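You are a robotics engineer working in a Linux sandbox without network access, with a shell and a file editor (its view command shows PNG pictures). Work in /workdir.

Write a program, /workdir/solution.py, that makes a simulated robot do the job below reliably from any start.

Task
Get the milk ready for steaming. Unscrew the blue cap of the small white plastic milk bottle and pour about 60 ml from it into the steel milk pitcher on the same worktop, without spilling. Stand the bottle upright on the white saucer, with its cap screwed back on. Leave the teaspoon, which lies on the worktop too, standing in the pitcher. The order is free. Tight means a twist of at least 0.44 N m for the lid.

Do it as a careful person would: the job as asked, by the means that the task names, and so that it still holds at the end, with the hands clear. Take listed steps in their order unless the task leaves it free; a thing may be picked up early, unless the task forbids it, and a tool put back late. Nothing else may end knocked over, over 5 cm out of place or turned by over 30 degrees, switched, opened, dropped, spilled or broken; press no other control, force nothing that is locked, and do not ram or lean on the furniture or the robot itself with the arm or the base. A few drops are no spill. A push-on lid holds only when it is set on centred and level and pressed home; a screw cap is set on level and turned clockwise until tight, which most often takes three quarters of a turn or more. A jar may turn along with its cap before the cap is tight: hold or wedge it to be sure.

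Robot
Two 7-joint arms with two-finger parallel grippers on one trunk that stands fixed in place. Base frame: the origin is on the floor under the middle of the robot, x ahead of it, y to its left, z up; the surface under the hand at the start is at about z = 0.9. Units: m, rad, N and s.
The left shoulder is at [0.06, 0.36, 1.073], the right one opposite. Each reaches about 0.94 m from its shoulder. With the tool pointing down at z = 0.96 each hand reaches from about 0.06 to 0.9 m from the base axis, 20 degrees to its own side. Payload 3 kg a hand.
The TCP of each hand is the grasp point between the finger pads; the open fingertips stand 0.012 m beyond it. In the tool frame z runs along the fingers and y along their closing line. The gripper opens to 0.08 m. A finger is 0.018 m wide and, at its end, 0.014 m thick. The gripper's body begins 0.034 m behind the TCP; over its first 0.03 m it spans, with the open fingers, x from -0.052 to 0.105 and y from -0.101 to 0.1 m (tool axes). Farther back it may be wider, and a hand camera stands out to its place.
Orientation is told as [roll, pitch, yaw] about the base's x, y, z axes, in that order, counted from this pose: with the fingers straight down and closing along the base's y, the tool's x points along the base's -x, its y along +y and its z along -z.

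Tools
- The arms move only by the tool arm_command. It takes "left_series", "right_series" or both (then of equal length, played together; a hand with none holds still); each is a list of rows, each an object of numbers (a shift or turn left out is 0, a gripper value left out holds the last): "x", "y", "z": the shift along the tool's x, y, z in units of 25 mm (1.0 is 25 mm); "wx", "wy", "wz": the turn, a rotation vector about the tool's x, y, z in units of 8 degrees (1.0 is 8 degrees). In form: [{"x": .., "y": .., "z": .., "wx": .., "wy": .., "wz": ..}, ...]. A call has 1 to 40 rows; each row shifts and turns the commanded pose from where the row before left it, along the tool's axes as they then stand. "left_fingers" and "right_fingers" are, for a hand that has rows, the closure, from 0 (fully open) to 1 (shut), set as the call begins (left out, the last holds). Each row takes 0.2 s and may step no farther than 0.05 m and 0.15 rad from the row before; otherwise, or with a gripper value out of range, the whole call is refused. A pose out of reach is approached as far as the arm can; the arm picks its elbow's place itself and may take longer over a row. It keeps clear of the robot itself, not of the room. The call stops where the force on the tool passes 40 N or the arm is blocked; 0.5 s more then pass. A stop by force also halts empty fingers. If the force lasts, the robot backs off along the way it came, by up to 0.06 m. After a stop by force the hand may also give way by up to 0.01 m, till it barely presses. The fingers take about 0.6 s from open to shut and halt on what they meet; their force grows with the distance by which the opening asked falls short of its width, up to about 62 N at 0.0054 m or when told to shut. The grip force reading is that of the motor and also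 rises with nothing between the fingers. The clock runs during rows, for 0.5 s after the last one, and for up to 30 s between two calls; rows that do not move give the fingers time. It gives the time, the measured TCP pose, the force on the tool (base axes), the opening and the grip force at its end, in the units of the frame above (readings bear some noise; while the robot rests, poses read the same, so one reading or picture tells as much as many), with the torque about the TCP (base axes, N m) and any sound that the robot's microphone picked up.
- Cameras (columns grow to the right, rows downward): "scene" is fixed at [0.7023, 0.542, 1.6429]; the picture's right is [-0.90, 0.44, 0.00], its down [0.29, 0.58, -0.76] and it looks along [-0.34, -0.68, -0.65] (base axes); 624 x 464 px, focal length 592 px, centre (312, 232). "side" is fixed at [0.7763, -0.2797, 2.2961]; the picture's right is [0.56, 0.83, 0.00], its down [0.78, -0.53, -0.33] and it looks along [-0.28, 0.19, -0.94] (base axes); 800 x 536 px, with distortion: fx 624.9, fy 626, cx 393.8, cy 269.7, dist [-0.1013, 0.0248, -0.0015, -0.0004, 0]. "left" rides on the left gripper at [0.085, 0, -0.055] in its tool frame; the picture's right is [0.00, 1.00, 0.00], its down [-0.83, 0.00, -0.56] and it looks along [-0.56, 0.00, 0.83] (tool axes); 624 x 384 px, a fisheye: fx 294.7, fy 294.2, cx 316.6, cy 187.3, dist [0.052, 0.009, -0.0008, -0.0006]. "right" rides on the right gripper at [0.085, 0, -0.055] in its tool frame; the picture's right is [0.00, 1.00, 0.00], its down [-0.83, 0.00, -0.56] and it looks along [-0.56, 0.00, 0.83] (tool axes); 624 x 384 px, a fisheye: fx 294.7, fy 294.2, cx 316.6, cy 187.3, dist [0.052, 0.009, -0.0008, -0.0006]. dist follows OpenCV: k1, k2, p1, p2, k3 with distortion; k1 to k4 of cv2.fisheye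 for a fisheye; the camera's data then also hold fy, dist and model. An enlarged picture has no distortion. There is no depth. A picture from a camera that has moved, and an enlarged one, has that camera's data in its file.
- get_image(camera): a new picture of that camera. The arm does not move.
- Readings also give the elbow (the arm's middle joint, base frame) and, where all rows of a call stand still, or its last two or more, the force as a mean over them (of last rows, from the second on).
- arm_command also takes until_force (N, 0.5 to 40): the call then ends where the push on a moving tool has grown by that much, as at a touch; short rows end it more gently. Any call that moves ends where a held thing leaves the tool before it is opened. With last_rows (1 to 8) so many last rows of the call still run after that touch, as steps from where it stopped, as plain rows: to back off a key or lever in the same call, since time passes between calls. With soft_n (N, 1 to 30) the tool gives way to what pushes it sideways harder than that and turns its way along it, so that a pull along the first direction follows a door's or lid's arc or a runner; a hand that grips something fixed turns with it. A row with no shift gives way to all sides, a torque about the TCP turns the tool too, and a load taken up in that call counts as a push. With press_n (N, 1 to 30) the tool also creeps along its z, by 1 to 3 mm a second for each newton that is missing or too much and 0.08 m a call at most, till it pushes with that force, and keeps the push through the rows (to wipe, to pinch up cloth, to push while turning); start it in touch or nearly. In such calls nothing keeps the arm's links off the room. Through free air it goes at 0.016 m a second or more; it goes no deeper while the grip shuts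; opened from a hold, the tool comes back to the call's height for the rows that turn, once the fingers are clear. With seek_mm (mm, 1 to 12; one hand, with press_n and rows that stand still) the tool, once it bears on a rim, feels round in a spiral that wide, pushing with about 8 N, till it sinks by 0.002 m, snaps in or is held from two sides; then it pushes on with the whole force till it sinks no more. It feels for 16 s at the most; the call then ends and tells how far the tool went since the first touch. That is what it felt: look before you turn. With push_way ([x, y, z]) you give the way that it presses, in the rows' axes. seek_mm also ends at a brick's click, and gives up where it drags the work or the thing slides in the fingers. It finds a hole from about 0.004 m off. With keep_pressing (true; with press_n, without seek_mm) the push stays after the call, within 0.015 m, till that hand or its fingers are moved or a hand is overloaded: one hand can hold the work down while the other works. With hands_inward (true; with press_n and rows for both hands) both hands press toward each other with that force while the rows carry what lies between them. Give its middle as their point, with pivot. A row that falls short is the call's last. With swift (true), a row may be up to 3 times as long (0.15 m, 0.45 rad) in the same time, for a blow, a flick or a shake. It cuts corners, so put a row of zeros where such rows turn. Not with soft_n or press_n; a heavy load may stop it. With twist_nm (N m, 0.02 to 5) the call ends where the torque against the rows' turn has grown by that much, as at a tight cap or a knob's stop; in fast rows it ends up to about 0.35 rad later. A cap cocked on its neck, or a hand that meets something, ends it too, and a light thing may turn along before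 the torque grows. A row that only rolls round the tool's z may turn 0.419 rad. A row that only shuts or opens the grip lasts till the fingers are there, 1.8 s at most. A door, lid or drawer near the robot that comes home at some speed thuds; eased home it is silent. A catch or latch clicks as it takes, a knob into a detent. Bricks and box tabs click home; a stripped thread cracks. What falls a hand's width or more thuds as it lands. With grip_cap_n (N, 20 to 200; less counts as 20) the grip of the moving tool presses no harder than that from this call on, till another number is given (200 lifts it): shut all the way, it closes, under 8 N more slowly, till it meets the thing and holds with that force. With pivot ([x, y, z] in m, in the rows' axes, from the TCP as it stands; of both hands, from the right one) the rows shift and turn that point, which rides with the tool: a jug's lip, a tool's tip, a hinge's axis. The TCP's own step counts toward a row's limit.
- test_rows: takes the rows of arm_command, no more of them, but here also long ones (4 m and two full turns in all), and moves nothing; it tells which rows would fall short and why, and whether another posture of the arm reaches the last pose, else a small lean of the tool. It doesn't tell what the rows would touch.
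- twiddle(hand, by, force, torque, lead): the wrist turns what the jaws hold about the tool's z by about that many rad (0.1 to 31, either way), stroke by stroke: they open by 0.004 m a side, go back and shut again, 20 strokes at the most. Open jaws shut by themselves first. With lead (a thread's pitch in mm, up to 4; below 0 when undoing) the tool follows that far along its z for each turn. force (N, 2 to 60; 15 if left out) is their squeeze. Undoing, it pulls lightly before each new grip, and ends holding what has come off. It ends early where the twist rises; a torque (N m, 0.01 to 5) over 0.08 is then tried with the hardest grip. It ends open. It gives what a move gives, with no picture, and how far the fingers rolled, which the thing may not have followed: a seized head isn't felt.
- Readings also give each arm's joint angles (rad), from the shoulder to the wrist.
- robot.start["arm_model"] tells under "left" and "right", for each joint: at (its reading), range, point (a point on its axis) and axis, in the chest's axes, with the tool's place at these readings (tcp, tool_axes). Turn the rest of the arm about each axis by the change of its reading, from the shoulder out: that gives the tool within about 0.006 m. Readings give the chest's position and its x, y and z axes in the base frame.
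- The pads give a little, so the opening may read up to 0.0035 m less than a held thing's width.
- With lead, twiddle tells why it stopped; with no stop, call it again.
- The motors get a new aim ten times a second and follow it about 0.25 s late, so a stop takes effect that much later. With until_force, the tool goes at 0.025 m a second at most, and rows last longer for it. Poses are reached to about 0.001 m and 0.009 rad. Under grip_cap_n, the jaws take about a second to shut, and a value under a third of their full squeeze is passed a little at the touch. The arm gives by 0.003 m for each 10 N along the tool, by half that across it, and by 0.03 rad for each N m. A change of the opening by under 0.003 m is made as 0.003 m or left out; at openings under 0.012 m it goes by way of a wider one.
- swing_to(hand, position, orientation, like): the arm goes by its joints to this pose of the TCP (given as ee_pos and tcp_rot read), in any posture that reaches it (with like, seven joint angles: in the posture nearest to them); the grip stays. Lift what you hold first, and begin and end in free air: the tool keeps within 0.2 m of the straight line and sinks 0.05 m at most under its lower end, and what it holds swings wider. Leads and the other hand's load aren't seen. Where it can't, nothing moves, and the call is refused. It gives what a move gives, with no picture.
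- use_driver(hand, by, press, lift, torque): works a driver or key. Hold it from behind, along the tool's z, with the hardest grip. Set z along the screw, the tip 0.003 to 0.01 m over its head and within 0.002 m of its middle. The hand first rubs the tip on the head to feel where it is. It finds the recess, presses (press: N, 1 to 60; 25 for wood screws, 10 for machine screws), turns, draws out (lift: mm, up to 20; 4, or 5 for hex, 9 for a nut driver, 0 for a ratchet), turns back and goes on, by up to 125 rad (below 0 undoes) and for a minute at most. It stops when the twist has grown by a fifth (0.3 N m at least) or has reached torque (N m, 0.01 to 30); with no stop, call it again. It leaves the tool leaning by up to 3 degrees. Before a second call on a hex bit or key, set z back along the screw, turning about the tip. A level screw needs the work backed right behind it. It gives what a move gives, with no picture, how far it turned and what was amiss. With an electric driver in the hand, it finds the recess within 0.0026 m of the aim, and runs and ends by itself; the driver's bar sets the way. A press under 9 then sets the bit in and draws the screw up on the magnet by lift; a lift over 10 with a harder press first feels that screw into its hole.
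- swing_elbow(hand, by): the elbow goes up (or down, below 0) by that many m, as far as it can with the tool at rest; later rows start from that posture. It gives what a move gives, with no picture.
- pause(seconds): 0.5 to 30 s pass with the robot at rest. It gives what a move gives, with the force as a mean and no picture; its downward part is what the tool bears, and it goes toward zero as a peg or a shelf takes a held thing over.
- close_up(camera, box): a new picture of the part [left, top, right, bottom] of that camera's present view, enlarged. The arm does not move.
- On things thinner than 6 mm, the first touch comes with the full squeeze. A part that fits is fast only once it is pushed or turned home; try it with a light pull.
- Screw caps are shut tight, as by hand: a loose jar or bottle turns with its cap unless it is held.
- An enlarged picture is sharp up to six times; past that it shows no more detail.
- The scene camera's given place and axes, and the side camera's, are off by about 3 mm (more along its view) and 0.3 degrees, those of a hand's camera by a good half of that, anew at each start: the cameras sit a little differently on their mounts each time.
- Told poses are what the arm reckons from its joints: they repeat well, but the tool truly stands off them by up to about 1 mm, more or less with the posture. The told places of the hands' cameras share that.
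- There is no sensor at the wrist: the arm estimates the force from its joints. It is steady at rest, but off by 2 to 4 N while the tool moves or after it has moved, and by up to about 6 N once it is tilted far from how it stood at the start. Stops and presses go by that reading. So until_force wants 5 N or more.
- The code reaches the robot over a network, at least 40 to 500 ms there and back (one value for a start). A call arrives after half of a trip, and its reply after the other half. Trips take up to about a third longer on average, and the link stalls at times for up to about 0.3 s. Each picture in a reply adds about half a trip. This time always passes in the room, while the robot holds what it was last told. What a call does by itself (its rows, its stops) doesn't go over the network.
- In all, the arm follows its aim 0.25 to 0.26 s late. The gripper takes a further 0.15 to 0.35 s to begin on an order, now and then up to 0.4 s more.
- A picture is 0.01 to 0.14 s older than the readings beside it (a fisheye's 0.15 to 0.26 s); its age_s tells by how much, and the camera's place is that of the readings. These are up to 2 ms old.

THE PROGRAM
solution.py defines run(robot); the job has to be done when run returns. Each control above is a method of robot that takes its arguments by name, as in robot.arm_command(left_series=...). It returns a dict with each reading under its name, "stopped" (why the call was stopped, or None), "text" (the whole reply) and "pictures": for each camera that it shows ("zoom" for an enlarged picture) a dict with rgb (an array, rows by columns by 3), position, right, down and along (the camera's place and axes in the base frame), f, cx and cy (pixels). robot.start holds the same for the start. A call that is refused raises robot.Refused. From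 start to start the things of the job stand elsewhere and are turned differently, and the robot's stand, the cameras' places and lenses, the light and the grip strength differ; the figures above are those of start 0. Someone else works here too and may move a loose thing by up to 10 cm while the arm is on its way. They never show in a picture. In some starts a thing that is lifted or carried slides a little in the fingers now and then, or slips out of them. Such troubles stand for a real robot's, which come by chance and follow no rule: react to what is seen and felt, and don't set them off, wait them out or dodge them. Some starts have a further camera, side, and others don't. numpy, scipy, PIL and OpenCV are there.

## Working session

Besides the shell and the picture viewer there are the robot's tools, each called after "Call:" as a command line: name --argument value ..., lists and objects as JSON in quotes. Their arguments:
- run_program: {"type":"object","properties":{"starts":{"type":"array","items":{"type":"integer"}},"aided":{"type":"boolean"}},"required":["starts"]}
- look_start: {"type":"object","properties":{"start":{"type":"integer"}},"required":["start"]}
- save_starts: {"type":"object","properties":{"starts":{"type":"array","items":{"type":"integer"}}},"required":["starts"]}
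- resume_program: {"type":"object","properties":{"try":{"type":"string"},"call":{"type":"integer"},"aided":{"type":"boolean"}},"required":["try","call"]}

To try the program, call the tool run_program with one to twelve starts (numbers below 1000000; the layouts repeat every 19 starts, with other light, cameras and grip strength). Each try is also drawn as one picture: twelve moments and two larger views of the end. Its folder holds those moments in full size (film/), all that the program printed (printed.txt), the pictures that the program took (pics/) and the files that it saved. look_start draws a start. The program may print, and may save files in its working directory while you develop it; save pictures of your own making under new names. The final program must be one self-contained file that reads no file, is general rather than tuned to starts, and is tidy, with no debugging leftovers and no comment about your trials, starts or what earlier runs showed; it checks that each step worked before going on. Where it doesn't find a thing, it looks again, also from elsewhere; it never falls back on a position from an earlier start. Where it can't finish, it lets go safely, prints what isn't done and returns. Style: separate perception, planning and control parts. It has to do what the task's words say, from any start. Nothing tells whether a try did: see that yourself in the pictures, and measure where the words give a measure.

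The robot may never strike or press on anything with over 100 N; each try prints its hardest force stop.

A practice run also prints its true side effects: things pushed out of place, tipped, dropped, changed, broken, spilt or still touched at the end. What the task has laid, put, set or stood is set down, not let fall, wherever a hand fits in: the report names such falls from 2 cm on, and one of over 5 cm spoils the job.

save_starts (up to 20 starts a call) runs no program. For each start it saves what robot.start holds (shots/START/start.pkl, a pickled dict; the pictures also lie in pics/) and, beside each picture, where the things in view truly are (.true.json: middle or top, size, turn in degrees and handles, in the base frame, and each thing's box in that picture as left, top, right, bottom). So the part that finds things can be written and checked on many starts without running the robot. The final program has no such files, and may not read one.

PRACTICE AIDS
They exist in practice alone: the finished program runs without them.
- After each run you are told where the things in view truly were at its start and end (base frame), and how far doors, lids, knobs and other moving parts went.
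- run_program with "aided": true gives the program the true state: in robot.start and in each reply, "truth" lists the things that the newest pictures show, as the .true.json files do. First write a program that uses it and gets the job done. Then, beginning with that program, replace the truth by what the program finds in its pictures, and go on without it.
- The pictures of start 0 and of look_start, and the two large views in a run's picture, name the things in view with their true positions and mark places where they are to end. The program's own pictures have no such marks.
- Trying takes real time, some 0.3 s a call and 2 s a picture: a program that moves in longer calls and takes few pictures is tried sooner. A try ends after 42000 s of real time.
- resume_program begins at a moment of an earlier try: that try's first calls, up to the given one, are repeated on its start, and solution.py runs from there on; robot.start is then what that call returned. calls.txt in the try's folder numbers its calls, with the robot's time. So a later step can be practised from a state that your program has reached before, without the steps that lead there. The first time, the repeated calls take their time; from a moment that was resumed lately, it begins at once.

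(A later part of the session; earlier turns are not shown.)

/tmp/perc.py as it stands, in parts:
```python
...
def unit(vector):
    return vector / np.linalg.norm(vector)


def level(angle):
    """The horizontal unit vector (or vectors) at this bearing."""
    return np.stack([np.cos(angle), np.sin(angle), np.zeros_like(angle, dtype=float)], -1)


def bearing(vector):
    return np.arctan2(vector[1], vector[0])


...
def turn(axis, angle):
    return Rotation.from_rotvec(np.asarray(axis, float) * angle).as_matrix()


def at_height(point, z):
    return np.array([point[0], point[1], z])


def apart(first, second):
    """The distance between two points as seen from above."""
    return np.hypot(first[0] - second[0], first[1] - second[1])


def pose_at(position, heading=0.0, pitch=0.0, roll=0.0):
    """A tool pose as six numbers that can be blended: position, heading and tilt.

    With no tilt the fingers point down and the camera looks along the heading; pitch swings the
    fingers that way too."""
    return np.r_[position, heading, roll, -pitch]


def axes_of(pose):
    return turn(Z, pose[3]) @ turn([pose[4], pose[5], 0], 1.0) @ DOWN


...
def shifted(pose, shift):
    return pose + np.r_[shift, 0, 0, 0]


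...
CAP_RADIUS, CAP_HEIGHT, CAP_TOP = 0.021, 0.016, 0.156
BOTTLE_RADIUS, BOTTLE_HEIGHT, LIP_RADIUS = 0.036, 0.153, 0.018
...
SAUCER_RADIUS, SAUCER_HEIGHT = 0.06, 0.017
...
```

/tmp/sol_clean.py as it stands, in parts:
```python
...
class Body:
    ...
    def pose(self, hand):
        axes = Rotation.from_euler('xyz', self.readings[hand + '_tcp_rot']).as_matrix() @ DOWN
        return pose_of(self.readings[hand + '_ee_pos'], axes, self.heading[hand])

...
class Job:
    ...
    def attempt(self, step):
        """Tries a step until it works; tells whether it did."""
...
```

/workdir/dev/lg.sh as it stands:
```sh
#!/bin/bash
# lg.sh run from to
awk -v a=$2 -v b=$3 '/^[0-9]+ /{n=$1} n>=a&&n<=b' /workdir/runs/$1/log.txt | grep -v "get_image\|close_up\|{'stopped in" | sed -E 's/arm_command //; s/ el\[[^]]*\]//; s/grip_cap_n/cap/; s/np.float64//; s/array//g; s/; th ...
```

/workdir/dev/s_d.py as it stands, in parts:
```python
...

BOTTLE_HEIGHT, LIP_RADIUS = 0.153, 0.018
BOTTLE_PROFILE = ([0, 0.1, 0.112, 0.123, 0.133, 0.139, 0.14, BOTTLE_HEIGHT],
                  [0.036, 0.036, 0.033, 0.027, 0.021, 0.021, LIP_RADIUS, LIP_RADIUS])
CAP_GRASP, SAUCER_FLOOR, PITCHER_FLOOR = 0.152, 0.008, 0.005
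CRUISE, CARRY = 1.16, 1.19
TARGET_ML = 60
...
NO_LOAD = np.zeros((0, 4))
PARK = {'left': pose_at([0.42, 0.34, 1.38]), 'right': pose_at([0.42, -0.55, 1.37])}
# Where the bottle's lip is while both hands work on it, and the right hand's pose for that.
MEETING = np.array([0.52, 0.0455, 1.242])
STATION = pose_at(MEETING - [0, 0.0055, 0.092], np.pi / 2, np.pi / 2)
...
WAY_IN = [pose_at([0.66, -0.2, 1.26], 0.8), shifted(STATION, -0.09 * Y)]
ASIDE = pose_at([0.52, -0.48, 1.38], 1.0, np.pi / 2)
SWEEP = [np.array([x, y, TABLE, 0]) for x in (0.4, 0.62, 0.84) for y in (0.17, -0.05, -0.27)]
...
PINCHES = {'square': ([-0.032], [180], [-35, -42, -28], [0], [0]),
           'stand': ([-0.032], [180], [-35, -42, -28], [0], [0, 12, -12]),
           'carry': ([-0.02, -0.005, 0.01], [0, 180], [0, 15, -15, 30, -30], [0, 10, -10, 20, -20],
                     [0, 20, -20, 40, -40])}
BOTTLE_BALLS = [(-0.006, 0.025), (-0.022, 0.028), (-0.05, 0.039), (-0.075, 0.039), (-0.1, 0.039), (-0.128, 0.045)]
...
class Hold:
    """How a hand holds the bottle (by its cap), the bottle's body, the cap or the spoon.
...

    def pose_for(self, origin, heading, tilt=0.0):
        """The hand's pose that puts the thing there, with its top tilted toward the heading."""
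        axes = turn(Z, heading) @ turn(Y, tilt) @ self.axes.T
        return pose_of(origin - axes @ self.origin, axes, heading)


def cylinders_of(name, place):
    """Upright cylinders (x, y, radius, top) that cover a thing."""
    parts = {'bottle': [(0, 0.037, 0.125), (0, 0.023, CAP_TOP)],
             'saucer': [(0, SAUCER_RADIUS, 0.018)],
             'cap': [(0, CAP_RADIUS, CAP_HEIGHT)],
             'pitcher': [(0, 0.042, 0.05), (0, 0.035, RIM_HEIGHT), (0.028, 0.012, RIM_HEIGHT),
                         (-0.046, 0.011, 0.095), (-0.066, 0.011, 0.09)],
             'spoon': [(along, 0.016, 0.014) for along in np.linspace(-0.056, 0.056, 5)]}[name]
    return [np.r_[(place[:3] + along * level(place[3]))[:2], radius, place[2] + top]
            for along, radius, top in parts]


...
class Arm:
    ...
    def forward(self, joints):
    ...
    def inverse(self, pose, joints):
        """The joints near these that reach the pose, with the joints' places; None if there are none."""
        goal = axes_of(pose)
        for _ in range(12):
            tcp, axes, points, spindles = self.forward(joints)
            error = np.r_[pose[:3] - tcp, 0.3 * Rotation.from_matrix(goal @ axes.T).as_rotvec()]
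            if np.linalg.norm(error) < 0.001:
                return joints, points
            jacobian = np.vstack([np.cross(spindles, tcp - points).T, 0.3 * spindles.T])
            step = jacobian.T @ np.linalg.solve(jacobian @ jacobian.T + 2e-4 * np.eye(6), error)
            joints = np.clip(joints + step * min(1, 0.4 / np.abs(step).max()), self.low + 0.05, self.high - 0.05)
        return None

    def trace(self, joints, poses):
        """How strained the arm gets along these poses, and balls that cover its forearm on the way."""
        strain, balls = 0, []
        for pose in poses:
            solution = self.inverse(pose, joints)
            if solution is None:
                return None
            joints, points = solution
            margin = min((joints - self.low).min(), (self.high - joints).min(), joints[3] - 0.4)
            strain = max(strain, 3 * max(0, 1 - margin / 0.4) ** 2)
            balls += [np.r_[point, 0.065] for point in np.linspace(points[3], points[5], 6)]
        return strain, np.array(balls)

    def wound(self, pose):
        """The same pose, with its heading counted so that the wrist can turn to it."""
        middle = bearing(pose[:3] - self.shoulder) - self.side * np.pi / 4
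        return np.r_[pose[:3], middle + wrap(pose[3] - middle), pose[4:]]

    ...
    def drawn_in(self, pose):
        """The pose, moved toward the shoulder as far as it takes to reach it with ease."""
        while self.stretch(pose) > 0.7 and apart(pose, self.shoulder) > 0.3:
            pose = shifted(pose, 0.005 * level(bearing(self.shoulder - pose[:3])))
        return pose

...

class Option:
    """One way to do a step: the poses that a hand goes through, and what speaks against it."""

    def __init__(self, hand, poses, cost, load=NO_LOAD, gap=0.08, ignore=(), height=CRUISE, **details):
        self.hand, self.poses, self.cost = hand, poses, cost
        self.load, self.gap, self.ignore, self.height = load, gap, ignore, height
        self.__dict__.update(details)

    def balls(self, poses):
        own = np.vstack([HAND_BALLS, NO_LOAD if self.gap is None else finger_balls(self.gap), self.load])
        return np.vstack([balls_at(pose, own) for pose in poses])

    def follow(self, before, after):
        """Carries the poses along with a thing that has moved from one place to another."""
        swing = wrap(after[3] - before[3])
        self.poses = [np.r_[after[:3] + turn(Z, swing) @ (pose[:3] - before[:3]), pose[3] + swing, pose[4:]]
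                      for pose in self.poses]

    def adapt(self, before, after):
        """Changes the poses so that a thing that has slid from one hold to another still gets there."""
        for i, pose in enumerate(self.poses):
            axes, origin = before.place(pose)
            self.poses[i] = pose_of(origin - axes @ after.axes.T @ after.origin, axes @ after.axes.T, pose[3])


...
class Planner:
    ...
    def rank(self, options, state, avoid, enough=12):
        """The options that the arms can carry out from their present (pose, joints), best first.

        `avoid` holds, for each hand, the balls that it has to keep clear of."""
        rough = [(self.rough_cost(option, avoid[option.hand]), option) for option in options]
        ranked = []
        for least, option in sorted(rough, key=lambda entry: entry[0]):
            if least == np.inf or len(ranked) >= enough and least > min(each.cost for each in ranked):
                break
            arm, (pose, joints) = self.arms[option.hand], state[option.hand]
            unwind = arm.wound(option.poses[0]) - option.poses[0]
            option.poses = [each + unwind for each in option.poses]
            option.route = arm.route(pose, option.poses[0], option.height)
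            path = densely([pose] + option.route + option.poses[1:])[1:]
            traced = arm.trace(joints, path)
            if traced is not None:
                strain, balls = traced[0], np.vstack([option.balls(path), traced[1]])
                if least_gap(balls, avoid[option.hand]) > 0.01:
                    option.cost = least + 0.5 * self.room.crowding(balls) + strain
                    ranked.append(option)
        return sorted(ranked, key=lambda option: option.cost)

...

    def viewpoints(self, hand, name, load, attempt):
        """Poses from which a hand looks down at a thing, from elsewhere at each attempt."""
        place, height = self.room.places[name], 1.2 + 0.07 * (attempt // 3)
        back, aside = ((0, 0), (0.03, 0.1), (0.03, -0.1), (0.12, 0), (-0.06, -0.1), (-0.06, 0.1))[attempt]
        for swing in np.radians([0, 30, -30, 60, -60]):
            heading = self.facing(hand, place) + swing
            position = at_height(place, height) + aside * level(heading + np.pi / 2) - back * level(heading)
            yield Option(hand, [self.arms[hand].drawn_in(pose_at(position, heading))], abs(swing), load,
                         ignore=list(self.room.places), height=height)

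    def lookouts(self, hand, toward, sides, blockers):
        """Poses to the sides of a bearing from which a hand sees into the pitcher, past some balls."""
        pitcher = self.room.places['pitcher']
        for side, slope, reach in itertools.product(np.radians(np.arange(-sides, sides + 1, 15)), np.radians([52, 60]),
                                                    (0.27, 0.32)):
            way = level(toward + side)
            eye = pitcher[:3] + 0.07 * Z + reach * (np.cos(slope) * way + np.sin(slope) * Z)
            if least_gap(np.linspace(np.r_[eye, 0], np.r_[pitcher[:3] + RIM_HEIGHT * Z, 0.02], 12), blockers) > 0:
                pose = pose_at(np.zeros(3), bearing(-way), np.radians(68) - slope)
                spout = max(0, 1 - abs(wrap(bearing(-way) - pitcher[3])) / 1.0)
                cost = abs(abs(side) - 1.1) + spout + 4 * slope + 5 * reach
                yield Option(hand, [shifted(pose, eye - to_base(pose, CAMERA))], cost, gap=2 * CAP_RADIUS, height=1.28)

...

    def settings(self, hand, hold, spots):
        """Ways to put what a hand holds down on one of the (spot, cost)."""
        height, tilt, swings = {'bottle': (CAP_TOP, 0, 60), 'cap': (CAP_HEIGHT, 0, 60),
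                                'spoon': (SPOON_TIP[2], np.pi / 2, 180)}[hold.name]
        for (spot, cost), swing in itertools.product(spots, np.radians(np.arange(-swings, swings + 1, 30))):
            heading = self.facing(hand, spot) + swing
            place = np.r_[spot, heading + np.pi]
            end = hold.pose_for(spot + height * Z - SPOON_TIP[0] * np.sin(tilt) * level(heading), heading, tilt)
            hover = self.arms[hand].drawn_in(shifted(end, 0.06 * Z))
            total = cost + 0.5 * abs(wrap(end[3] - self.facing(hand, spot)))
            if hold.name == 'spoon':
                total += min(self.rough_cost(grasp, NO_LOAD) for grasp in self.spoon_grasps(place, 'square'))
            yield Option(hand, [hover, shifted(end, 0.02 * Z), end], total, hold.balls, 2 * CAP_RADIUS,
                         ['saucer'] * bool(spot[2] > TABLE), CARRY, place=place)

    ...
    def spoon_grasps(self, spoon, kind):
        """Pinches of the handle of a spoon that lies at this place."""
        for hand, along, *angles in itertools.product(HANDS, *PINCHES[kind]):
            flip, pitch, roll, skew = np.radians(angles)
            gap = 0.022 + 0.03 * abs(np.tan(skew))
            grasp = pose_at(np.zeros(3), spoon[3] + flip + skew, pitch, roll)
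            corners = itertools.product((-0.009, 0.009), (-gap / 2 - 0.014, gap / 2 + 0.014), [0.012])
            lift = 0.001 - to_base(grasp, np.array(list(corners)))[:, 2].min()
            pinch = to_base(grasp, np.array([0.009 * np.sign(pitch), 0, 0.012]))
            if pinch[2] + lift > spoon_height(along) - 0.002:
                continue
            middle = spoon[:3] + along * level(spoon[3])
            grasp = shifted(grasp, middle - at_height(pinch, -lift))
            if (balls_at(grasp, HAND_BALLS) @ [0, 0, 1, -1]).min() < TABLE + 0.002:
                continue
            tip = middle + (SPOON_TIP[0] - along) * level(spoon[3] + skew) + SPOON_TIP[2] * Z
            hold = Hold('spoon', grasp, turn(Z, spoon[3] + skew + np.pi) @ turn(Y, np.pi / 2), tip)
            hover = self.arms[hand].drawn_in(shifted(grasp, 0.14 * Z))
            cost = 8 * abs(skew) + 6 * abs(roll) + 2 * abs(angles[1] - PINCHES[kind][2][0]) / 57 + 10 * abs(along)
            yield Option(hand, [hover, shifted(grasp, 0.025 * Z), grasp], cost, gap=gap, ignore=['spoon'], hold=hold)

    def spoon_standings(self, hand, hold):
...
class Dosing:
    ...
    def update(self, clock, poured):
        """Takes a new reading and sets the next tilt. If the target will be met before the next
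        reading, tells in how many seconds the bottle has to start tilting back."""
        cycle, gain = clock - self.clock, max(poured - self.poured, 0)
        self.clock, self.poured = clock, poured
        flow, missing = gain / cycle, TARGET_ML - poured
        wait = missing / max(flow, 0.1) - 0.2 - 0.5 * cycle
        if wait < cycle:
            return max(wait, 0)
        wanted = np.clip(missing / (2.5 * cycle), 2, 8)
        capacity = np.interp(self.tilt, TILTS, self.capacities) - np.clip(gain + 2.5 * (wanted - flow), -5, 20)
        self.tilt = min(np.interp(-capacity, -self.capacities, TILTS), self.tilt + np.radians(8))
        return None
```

```bash
cd /workdir/dev && for r in 46 52 54; do echo == $r; n=$(awk '/^[0-9]+ /{n=$1} /TROUBLE/{print n; exit}' ../runs/016_start$r/log.txt); ./lg.sh 016_start$r $((n-2)) $((n+14)) 190 | head -34; done
```

```text
== 46
165 t=336.6 lift_spoon/take {left: 9, left_fingers: 1.0, cap: 60} | l [0.8617, 0.1748, 0.9162] [0.002, 0.52, -2.066] F[-0.7, 1.3, -1.0] g0.0043 58.8 
      T teaspoon [0.864, 0.18, 0.907] -121.0 6
166 t=338.3 fetch_spoon/lift_spoon {left: 5} | l [0.8619, 0.1751, 0.9406] [0.002, 0.522, -2.068] F[-1.5, 2.4, -1.7] g0.0043 58.5 
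      T teaspoon [0.865, 0.18, 0.931] -121.0 6
167 t=339.9 fetch_spoon/lift_spoon {left: 7} | l [0.8347, 0.1805, 1.0468] [0.005, 0.522, -2.059] F[-2.9, -0.5, -1.1] g0.0 45.4 | STOP row 5 (left hand): the held thing left the tool
      T teaspoon [0.881, 0.235, 0.908] -106.0 9
   TROUBLE the left hand did not get where it was sent (row 5 (left hand): the held thing left the tool
168 t=342.0 attempt/recover pause {seconds: 1.5} 
      T teaspoon [0.882, 0.235, 0.907] -106.0 13
169 t=344.3 attempt/recover {left: 7} | l [0.7942, 0.1463, 1.1243] [0.002, 0.522, -2.061] F[-1.0, 3.0, -3.8] g0.0 45.1 
170 t=352.4 park/travel {left: 37} | l [0.4193, 0.3408, 1.3795] [-0.004, -0.002, 0.004] F[-1.5, 0.7, -2.6] g0.0 44.9 
   choose ('left', ([ 0.7741,  0.1261,  0.916 , -3.1416,  0.    ,  0.6109]), 0.32) 1.2 s
   choose ('left', ([ 0.7741,  0.1261,  0.916 , -3.1416,  0.    ,  0.6109]), 0.32) 0.8 s
173 t=361.8 approach/go {left: 40} | l [0.7719, 0.1263, 1.1605] [-0.005, 0.606, -3.128] F[-2.2, 1.6, -2.6] g0.0 45.3 
174 t=364.0 approach/go {left: 8} | l [0.7743, 0.1257, 1.0563] [0.005, 0.616, -3.138] F[-1.4, 2.2, -2.6] g0.0 45.3 
   refine spoon [0.7989 0.1321 0.9    0.1   ] 0.06
   refine spoon [ 0.8815  0.2357  0.9    -1.8174] 0.45
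   TROUBLE no clear way was found
178 t=367.7 attempt/recover pause {seconds: 1.5} 
179 t=369.6 attempt/recover {left: 6} | l [0.7226, 0.1264, 1.1293] [0.005, 0.616, -3.138] F[-0.9, 3.0, -1.0] g0.0 45.3 
180 t=378.2 park/travel {left: 40} | l [0.4479, 0.3218, 1.3731] [0.005, 0.059, -0.274] F[-1.3, 0.9, -3.1] g0.0 45.2 
181 t=380.7 park/travel {left: 9} | l [0.4198, 0.3397, 1.3797] [-0.002, 0.002, 0.004] F[0.2, 0.9, -1.3] g0.0 44.6 
   choose None 0.0 s
   choose ('left', ([ 0.8771,  0.2284,  0.9198, -1.8174,  0.1745,  0.5236]), 2.49) 3.0 s
== 52
   held spoon shift [  0.3  -4.  -31.4] swing -18.0 at [0.8953 0.1034 1.0191] fit 0.27
   choose ('left', ([ 0.3824,  0.1732,  1.2   , -0.525 ,  0.    ,  0.    ]), 7.01) 0.5 s
196 t=341.6 find/go {left: 40} | l [0.6907, 0.1911, 1.2004] [0.003, 0.409, 1.194] F[-0.1, 1.4, 0.5] g0.0 41.9 | STOP row 25 (left hand): the held thing left the tool
    {'heard': 'thud', 'row 25 (left hand)': 'the held thing left the tool
      T teaspoon [0.758, 0.245, 0.913] -73.0 174
   TROUBLE the left hand did not get where it was sent (row 25 (left hand): the held thing left the tool
197 t=343.6 attempt/recover pause {seconds: 1.5} 
      T teaspoon [0.754, 0.245, 0.908] -69.0 176
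198 t=345.4 attempt/recover {left: 6} | l [0.6845, 0.2289, 1.2831] [0.002, 0.409, 1.196] F[-0.9, 0.9, 2.2] g0.0 41.6 
199 t=349.9 park/travel {left: 20} | l [0.4205, 0.3397, 1.3805] [0.004, 0.007, -0.002] F[0.6, 0.4, 0.9] g0.0 42.2 
   choose ('left', ([ 0.6229,  0.0995,  0.916 , -3.1416,  0.    ,  0.6109]), 0.32) 0.8 s
   choose ('left', ([ 0.6229,  0.0995,  0.916 , -3.1416,  0.    ,  0.6109]), 0.32) 0.6 s
202 t=359.0 approach/go {left: 40} | l [0.6231, 0.1002, 1.1627] [0.001, 0.611, -3.123] F[-1.5, 1.9, 1.7] g0.0 42.2 
203 t=361.2 approach/go {left: 8} | l [0.623, 0.1, 1.0561] [0.0, 0.611, -3.14] F[-2.4, 1.6, 3.0] g0.0 41.8 
   refine spoon [0.6577 0.1029 0.9    0.0368] 0.07
   refine spoon [ 0.7546  0.2392  0.9    -1.3722] 0.46
   TROUBLE no clear way was found
207 t=364.6 attempt/recover pause {seconds: 1.5} 
208 t=366.4 attempt/recover {left: 6} | l [0.5713, 0.1006, 1.1305] [0.002, 0.614, -3.142] F[0.3, 3.1, 2.4] g0.0 41.9 
209 t=374.9 park/travel {left: 40} | l [0.4336, 0.3193, 1.371] [0.0, 0.056, -0.271] F[-0.4, 1.0, -0.6] g0.0 41.5 
210 t=377.3 park/travel {left: 9} | l [0.4198, 0.3397, 1.3791] [0.004, -0.004, -0.004] F[-1.1, 1.2, 1.2] g0.0 42.0 
   choose ('left', ([0.7487, 0.2683, 0.9158, 1.7694, 0.    , 0.4887]), 24.03) 0.7 s
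   choose ('left', ([0.7487, 0.2683, 0.9158, 1.7694, 0.    , 0.4887]), 24.03) 0.7 s
== 54
      T lid [0.554, -0.093, 1.078] -108.0 1
   held bottle shift [-0.8  0.7  0.7] swing 1.5 at [ 0.5546 -0.0925  1.0859] fit 0.53
37 t=77.0 hand_over/travel {left: 25} | l [0.5554, -0.0937, 1.1382] [-0.003, 0.005, -0.745] F[1.1, 0.6, 0.1] g0.0187 0.0 | STOP row 4 (left hand): the held thing left the tool
      T milk bottle [0.552, -0.095, 0.978] -109.0 3
      T lid [0.551, -0.098, 1.05] -109.0 3
   TROUBLE the left hand did not get where it was sent (row 4 (left hand): the held thing left the tool
38 t=79.3 attempt/recover pause {seconds: 1.5} 
      T milk bottle [0.554, -0.091, 0.976] -109.0 0
      T lid [0.554, -0.091, 1.048] -109.0 0
39 t=81.3 attempt/recover {left: 6} | l [0.5555, -0.0939, 1.2283] [-0.003, 0.005, -0.745] F[0.6, 0.8, -1.1] g0.0 35.4 
   choose ('left', ([ 0.5548, -0.0931,  1.052 , -0.7412,  0.    ,  0.    ]), 0.0) 0.9 s
41 t=83.4 approach/go {left: 5} | l [0.5551, -0.0932, 1.142] [-0.003, 0.005, -0.745] F[1.0, 0.3, 0.4] g0.0 35.7 
   refine bottle [ 0.5558 -0.0913  0.9     0.    ] 0.88
44 t=86.6 lift/approach {left: 5, left_fingers: 0.125, cap: 200} | l [0.555, -0.0931, 1.142] [-0.003, 0.005, -0.745] F[1.2, 0.8, 0.5] g0.0703 0.0 
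45 t=88.4 lift/approach {left: 5} | l [0.5561, -0.0916, 1.0822] [0.004, -0.005, -0.736] F[0.7, 0.1, 0.3] g0.0703 0.1 
   refine bottle [ 0.5557 -0.0913  0.9     0.    ] 0.54
48 t=93.3 bring_bottle/lift {until_force: 8.0, left: 16} | l [0.5559, -0.0915, 1.0519] [0.005, 0.004, -0.745] F[0.2, 0.6, -0.3] g0.0703 0.1 
49 t=97.0 lift/take {left: 9, left_fingers: 1.0, cap: 45} | l [0.5559, -0.0915, 1.052] [0.005, 0.004, -0.745] F[0.3, 0.7, -0.3] g0.0408 41.8 
50 t=98.8 bring_bottle/lift {left: 5} | l [0.5565, -0.0909, 1.0816] [0.005, 0.004, -0.745] F[1.3, 0.8, -4.7] g0.0408 41.4 
      T milk bottle [0.554, -0.09, 1.006] -109.0 0
      T lid [0.554, -0.09, 1.078] -109.0 0
```

```bash
cd /workdir/dev && cat > /tmp/edit_d.py <<'E'
import re
s=open('s_d.py').read()
def rep(a,b,n=1):
    global s
    assert s.count(a)==n,(a,s.count(a))
    s=s.replace(a,b)
rep("""BOTTLE_HEIGHT, LIP_RADIUS = 0.153, 0.018
BOTTLE_PROFILE = ([0, 0.1, 0.112, 0.123, 0.133, 0.139, 0.14, BOTTLE_HEIGHT],
                  [0.036, 0.036, 0.033, 0.027, 0.021, 0.021, LIP_RADIUS, LIP_RADIUS])
CAP_GRASP, SAUCER_FLOOR, PITCHER_FLOOR = 0.152, 0.008, 0.005
""","CAP_GRASP, SAUCER_FLOOR, PITCHER_FLOOR = 0.1535, 0.008, 0.005\n")
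rep("PARK = {'left': pose_at([0.42, 0.34, 1.38]), 'right': pose_at([0.42, -0.55, 1.37])}",
    "PARK = {'left': pose_at([0.38, 0.48, 1.4]), 'right': pose_at([0.42, -0.55, 1.37])}")
rep("""ASIDE = pose_at(""","""STAND_BY = pose_at([0.52, 0.14, 1.36])
ASIDE = pose_at(""")
rep("""           'stand': ([-0.032], [180], [-35, -42, -28], [0], [0, 12, -12]),
           'carry': ([-0.02, -0.005, 0.01], [0, 180], [0, 15, -15, 30, -30], [0, 10, -10, 20, -20],
""","""           'stand': ([-0.032], [180], [-35, -42, -28], [0], [0, 12, -12, 24, -24]),
           'carry': ([-0.02, -0.005, 0.01], [0, 180], [0, 15, -15, 30, -30, 42, -42], [0, 10, -10, 20, -20],
""")
rep("""    def pose_for(self, origin, heading, tilt=0.0):
        \"\"\"The hand's pose that puts the thing there, with its top tilted toward the heading.\"\"\"
        axes = turn(Z, heading) @ turn(Y, tilt) @ self.axes.T
""","""    def pose_for(self, origin, heading, tilt=0.0, spin=0.0):
        \"\"\"The hand's pose that puts the thing there, with its top tilted toward the heading.\"\"\"
        axes = turn(Z, heading) @ turn(Y, tilt) @ turn(Z, spin) @ self.axes.T
""")
rep("""def cylinders_of(name, place):""","""BODY_HOLD = Hold('body', STATION, turn(Z, np.pi / 2), MEETING)


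def cylinders_of(name, place):""")
rep("""             'saucer': [(0, SAUCER_RADIUS, 0.018)],
""","""             'lying bottle': [(along, 0.04, 2 * BOTTLE_RADIUS) for along in (-0.05, -0.005, 0.04)],
             'saucer': [(0, SAUCER_RADIUS, 0.018)],
""")
rep("""    def trace(self, joints, poses):""","""    def forearm(self, joints):
        \"\"\"Balls that cover the arm from the elbow to the wrist.\"\"\"
        points = self.forward(joints)[2]
        return np.c_[np.linspace(points[3], points[5], 6), np.full(6, 0.065)]

    def elbow_sag(self, joints):
        \"\"\"How much higher the elbow could be with the hand where it is.\"\"\"
        elbow, wrist = self.forward(joints)[2][[3, 5]] - self.shoulder
        axis = unit(wrist)
        out = elbow - (elbow @ axis) * axis
        return np.linalg.norm(out) * np.hypot(*axis[:2]) - out[2]

    def trace(self, joints, poses):""")
rep("""        \"\"\"The joints near these that reach the pose, with the joints' places; None if there are none.\"\"\"""",
    """        \"\"\"The joints near these that reach the pose; None if there are none.\"\"\"""")
rep("                return joints, points\n","                return joints\n")
rep("""            solution = self.inverse(pose, joints)
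            if solution is None:
                return None
            joints, points = solution
""","""            joints = self.inverse(pose, joints)
            if joints is None:
                return None
""")
rep("""            balls += [np.r_[point, 0.065] for point in np.linspace(points[3], points[5], 6)]
        return strain, np.array(balls)
""","""            balls.append(self.forearm(joints))
        return strain, np.vstack(balls)
""")
rep("""class Option:
""","""def without_repeats(poses):
    \"\"\"The poses, less those that hardly differ from the next.\"\"\"
    return [first for first, second in zip(poses, poses[1:])
            if np.abs((second - first) * [1, 1, 1, 0.1, 0.1, 0.1]).max() > 0.006] + poses[-1:]


class Option:
""")
rep("""        self.load, self.gap, self.ignore, self.height = load, gap, ignore, height
""","""        self.load, self.gap, self.ignore, self.height = load, gap, ignore, height
        self.route = self.forearm = None
""")
rep("""            unwind = arm.wound(option.poses[0]) - option.poses[0]
            option.poses = [each + unwind for each in option.poses]
""","""            if np.abs(option.poses[0] - pose)[3] > 0.01:
                unwind = arm.wound(option.poses[0]) - option.poses[0]
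                option.poses = [each + unwind for each in option.poses]
""")
rep("""                strain, balls = traced[0], np.vstack([option.balls(path), traced[1]])
""","""                strain, option.forearm = traced
                balls = np.vstack([option.balls(path), option.forearm])
""")
rep("""    def viewpoints(self, hand, name, load, attempt):
        \"\"\"Poses from which a hand looks down at a thing, from elsewhere at each attempt.\"\"\"
        place, height = self.room.places[name], 1.2 + 0.07 * (attempt // 3)
""","""    def low_routes(self, option, start, floor):
        \"\"\"Routes to an option's first pose that keep the carried thing low for as long as they can.

        They lead across to a turning point, up or down there, and on. With the hand at the height
        `floor`, the thing rests on the worktop.\"\"\"
        goal = option.poses[0]
        side = level(bearing(goal - start) + np.pi / 2)
        for lift, share, bow in itertools.product((0.028, 0.045, 0.13), (0, 0.25, 0.5, 0.75, 1), (0, 0.12, -0.12)):
            first, last = [np.r_[at_height(pose, max(pose[2], floor + lift)), pose[3:]] for pose in (start, goal)]
            via = shifted(start + share * (goal - start), bow * side)
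            poses = [first] + [np.r_[at_height(via, end[2]), via[3], end[4:]] for end in (first, last)] + [last, goal]
            exposure = sum((apart(one, two) + abs(one[2] - two[2])) * (one[2] + two[2] - 2 * floor)
                           for one, two in zip([start] + poses, poses))
            poses = without_repeats(poses)
            yield Option(option.hand, poses, 60 * exposure + 0.1 * len(poses), option.load, option.gap, option.ignore)

    def viewpoints(self, hand, place, load, attempt):
        \"\"\"Poses from which a hand looks down at a place, from elsewhere at each attempt.\"\"\"
        height = 1.2 + 0.07 * (attempt // 3)
""")
rep("""        for side, slope, reach in itertools.product(np.radians(np.arange(-sides, sides + 1, 15)), np.radians([52, 60]),
                                                    (0.27, 0.32)):
""","""        for side, slope, reach in itertools.product(np.radians(np.arange(-sides, sides + 1, 15)), np.radians([52, 60]),
                                                    reaches):
""")
rep("def lookouts(self, hand, toward, sides, blockers):","def lookouts(self, hand, toward, sides, reaches, blockers):")
rep("""    def settings(self, hand, hold, spots):""","""    def body_grasps(self):
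        \"\"\"Grasps from above, with the right hand, of the bottle that has fallen over.\"\"\"
        place = self.room.places['lying bottle']
        lip = place[:3] + (BOTTLE_HEIGHT - CAP_TOP / 2) * level(place[3]) + BOTTLE_RADIUS * Z
        for spin in np.radians([0, 15, -15, 30, -30]):
            grasp = BODY_HOLD.pose_for(lip, place[3], np.pi / 2, spin)
            back = -axes_of(grasp)[:, 2]
            hover = self.arms['right'].drawn_in(shifted(grasp, 0.07 * back + 0.12 * Z))
            yield Option('right', [hover, shifted(grasp, 0.07 * back), grasp], 3 * abs(spin), ignore=['lying bottle'])

    def settings(self, hand, hold, spots):""")
rep("""            hover = self.arms[hand].drawn_in(shifted(end, 0.06 * Z))
""","""            hover = self.arms[hand].drawn_in(shifted(end, 0.035 * Z))
""")
rep("yield Option(hand, [hover, shifted(end, 0.02 * Z), end], total,","yield Option(hand, [hover, shifted(end, 0.018 * Z), end], total,")
rep("""            yield Option(hand, [hover, shifted(grasp, 0.025 * Z), grasp], cost, gap=gap, ignore=['spoon'], hold=hold)
""","""            swept = hold.balls[:2] * [1, 1, 1, 0.6] if skew else NO_LOAD
            yield Option(hand, [hover, shifted(grasp, 0.025 * Z), grasp], cost, swept, gap, ['spoon'], hold=hold)
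""")
rep("        wait = missing / max(flow, 0.1) - 0.2 - 0.5 * cycle\n","        wait = missing / max(flow, 0.1) - 0.3 * cycle\n")
open('s_d.py','w').write(s)
E
python3 /tmp/edit_d.py && grep -n "inverse(" s_*.py t26.py
```

```text
s_d.py:116:    def inverse(self, pose, joints):
s_d.py:145:            joints = self.inverse(pose, joints)
t26.py:9:            for p in densely([p0,g]): q=pl.arms[h].inverse(p,q)[0]
```

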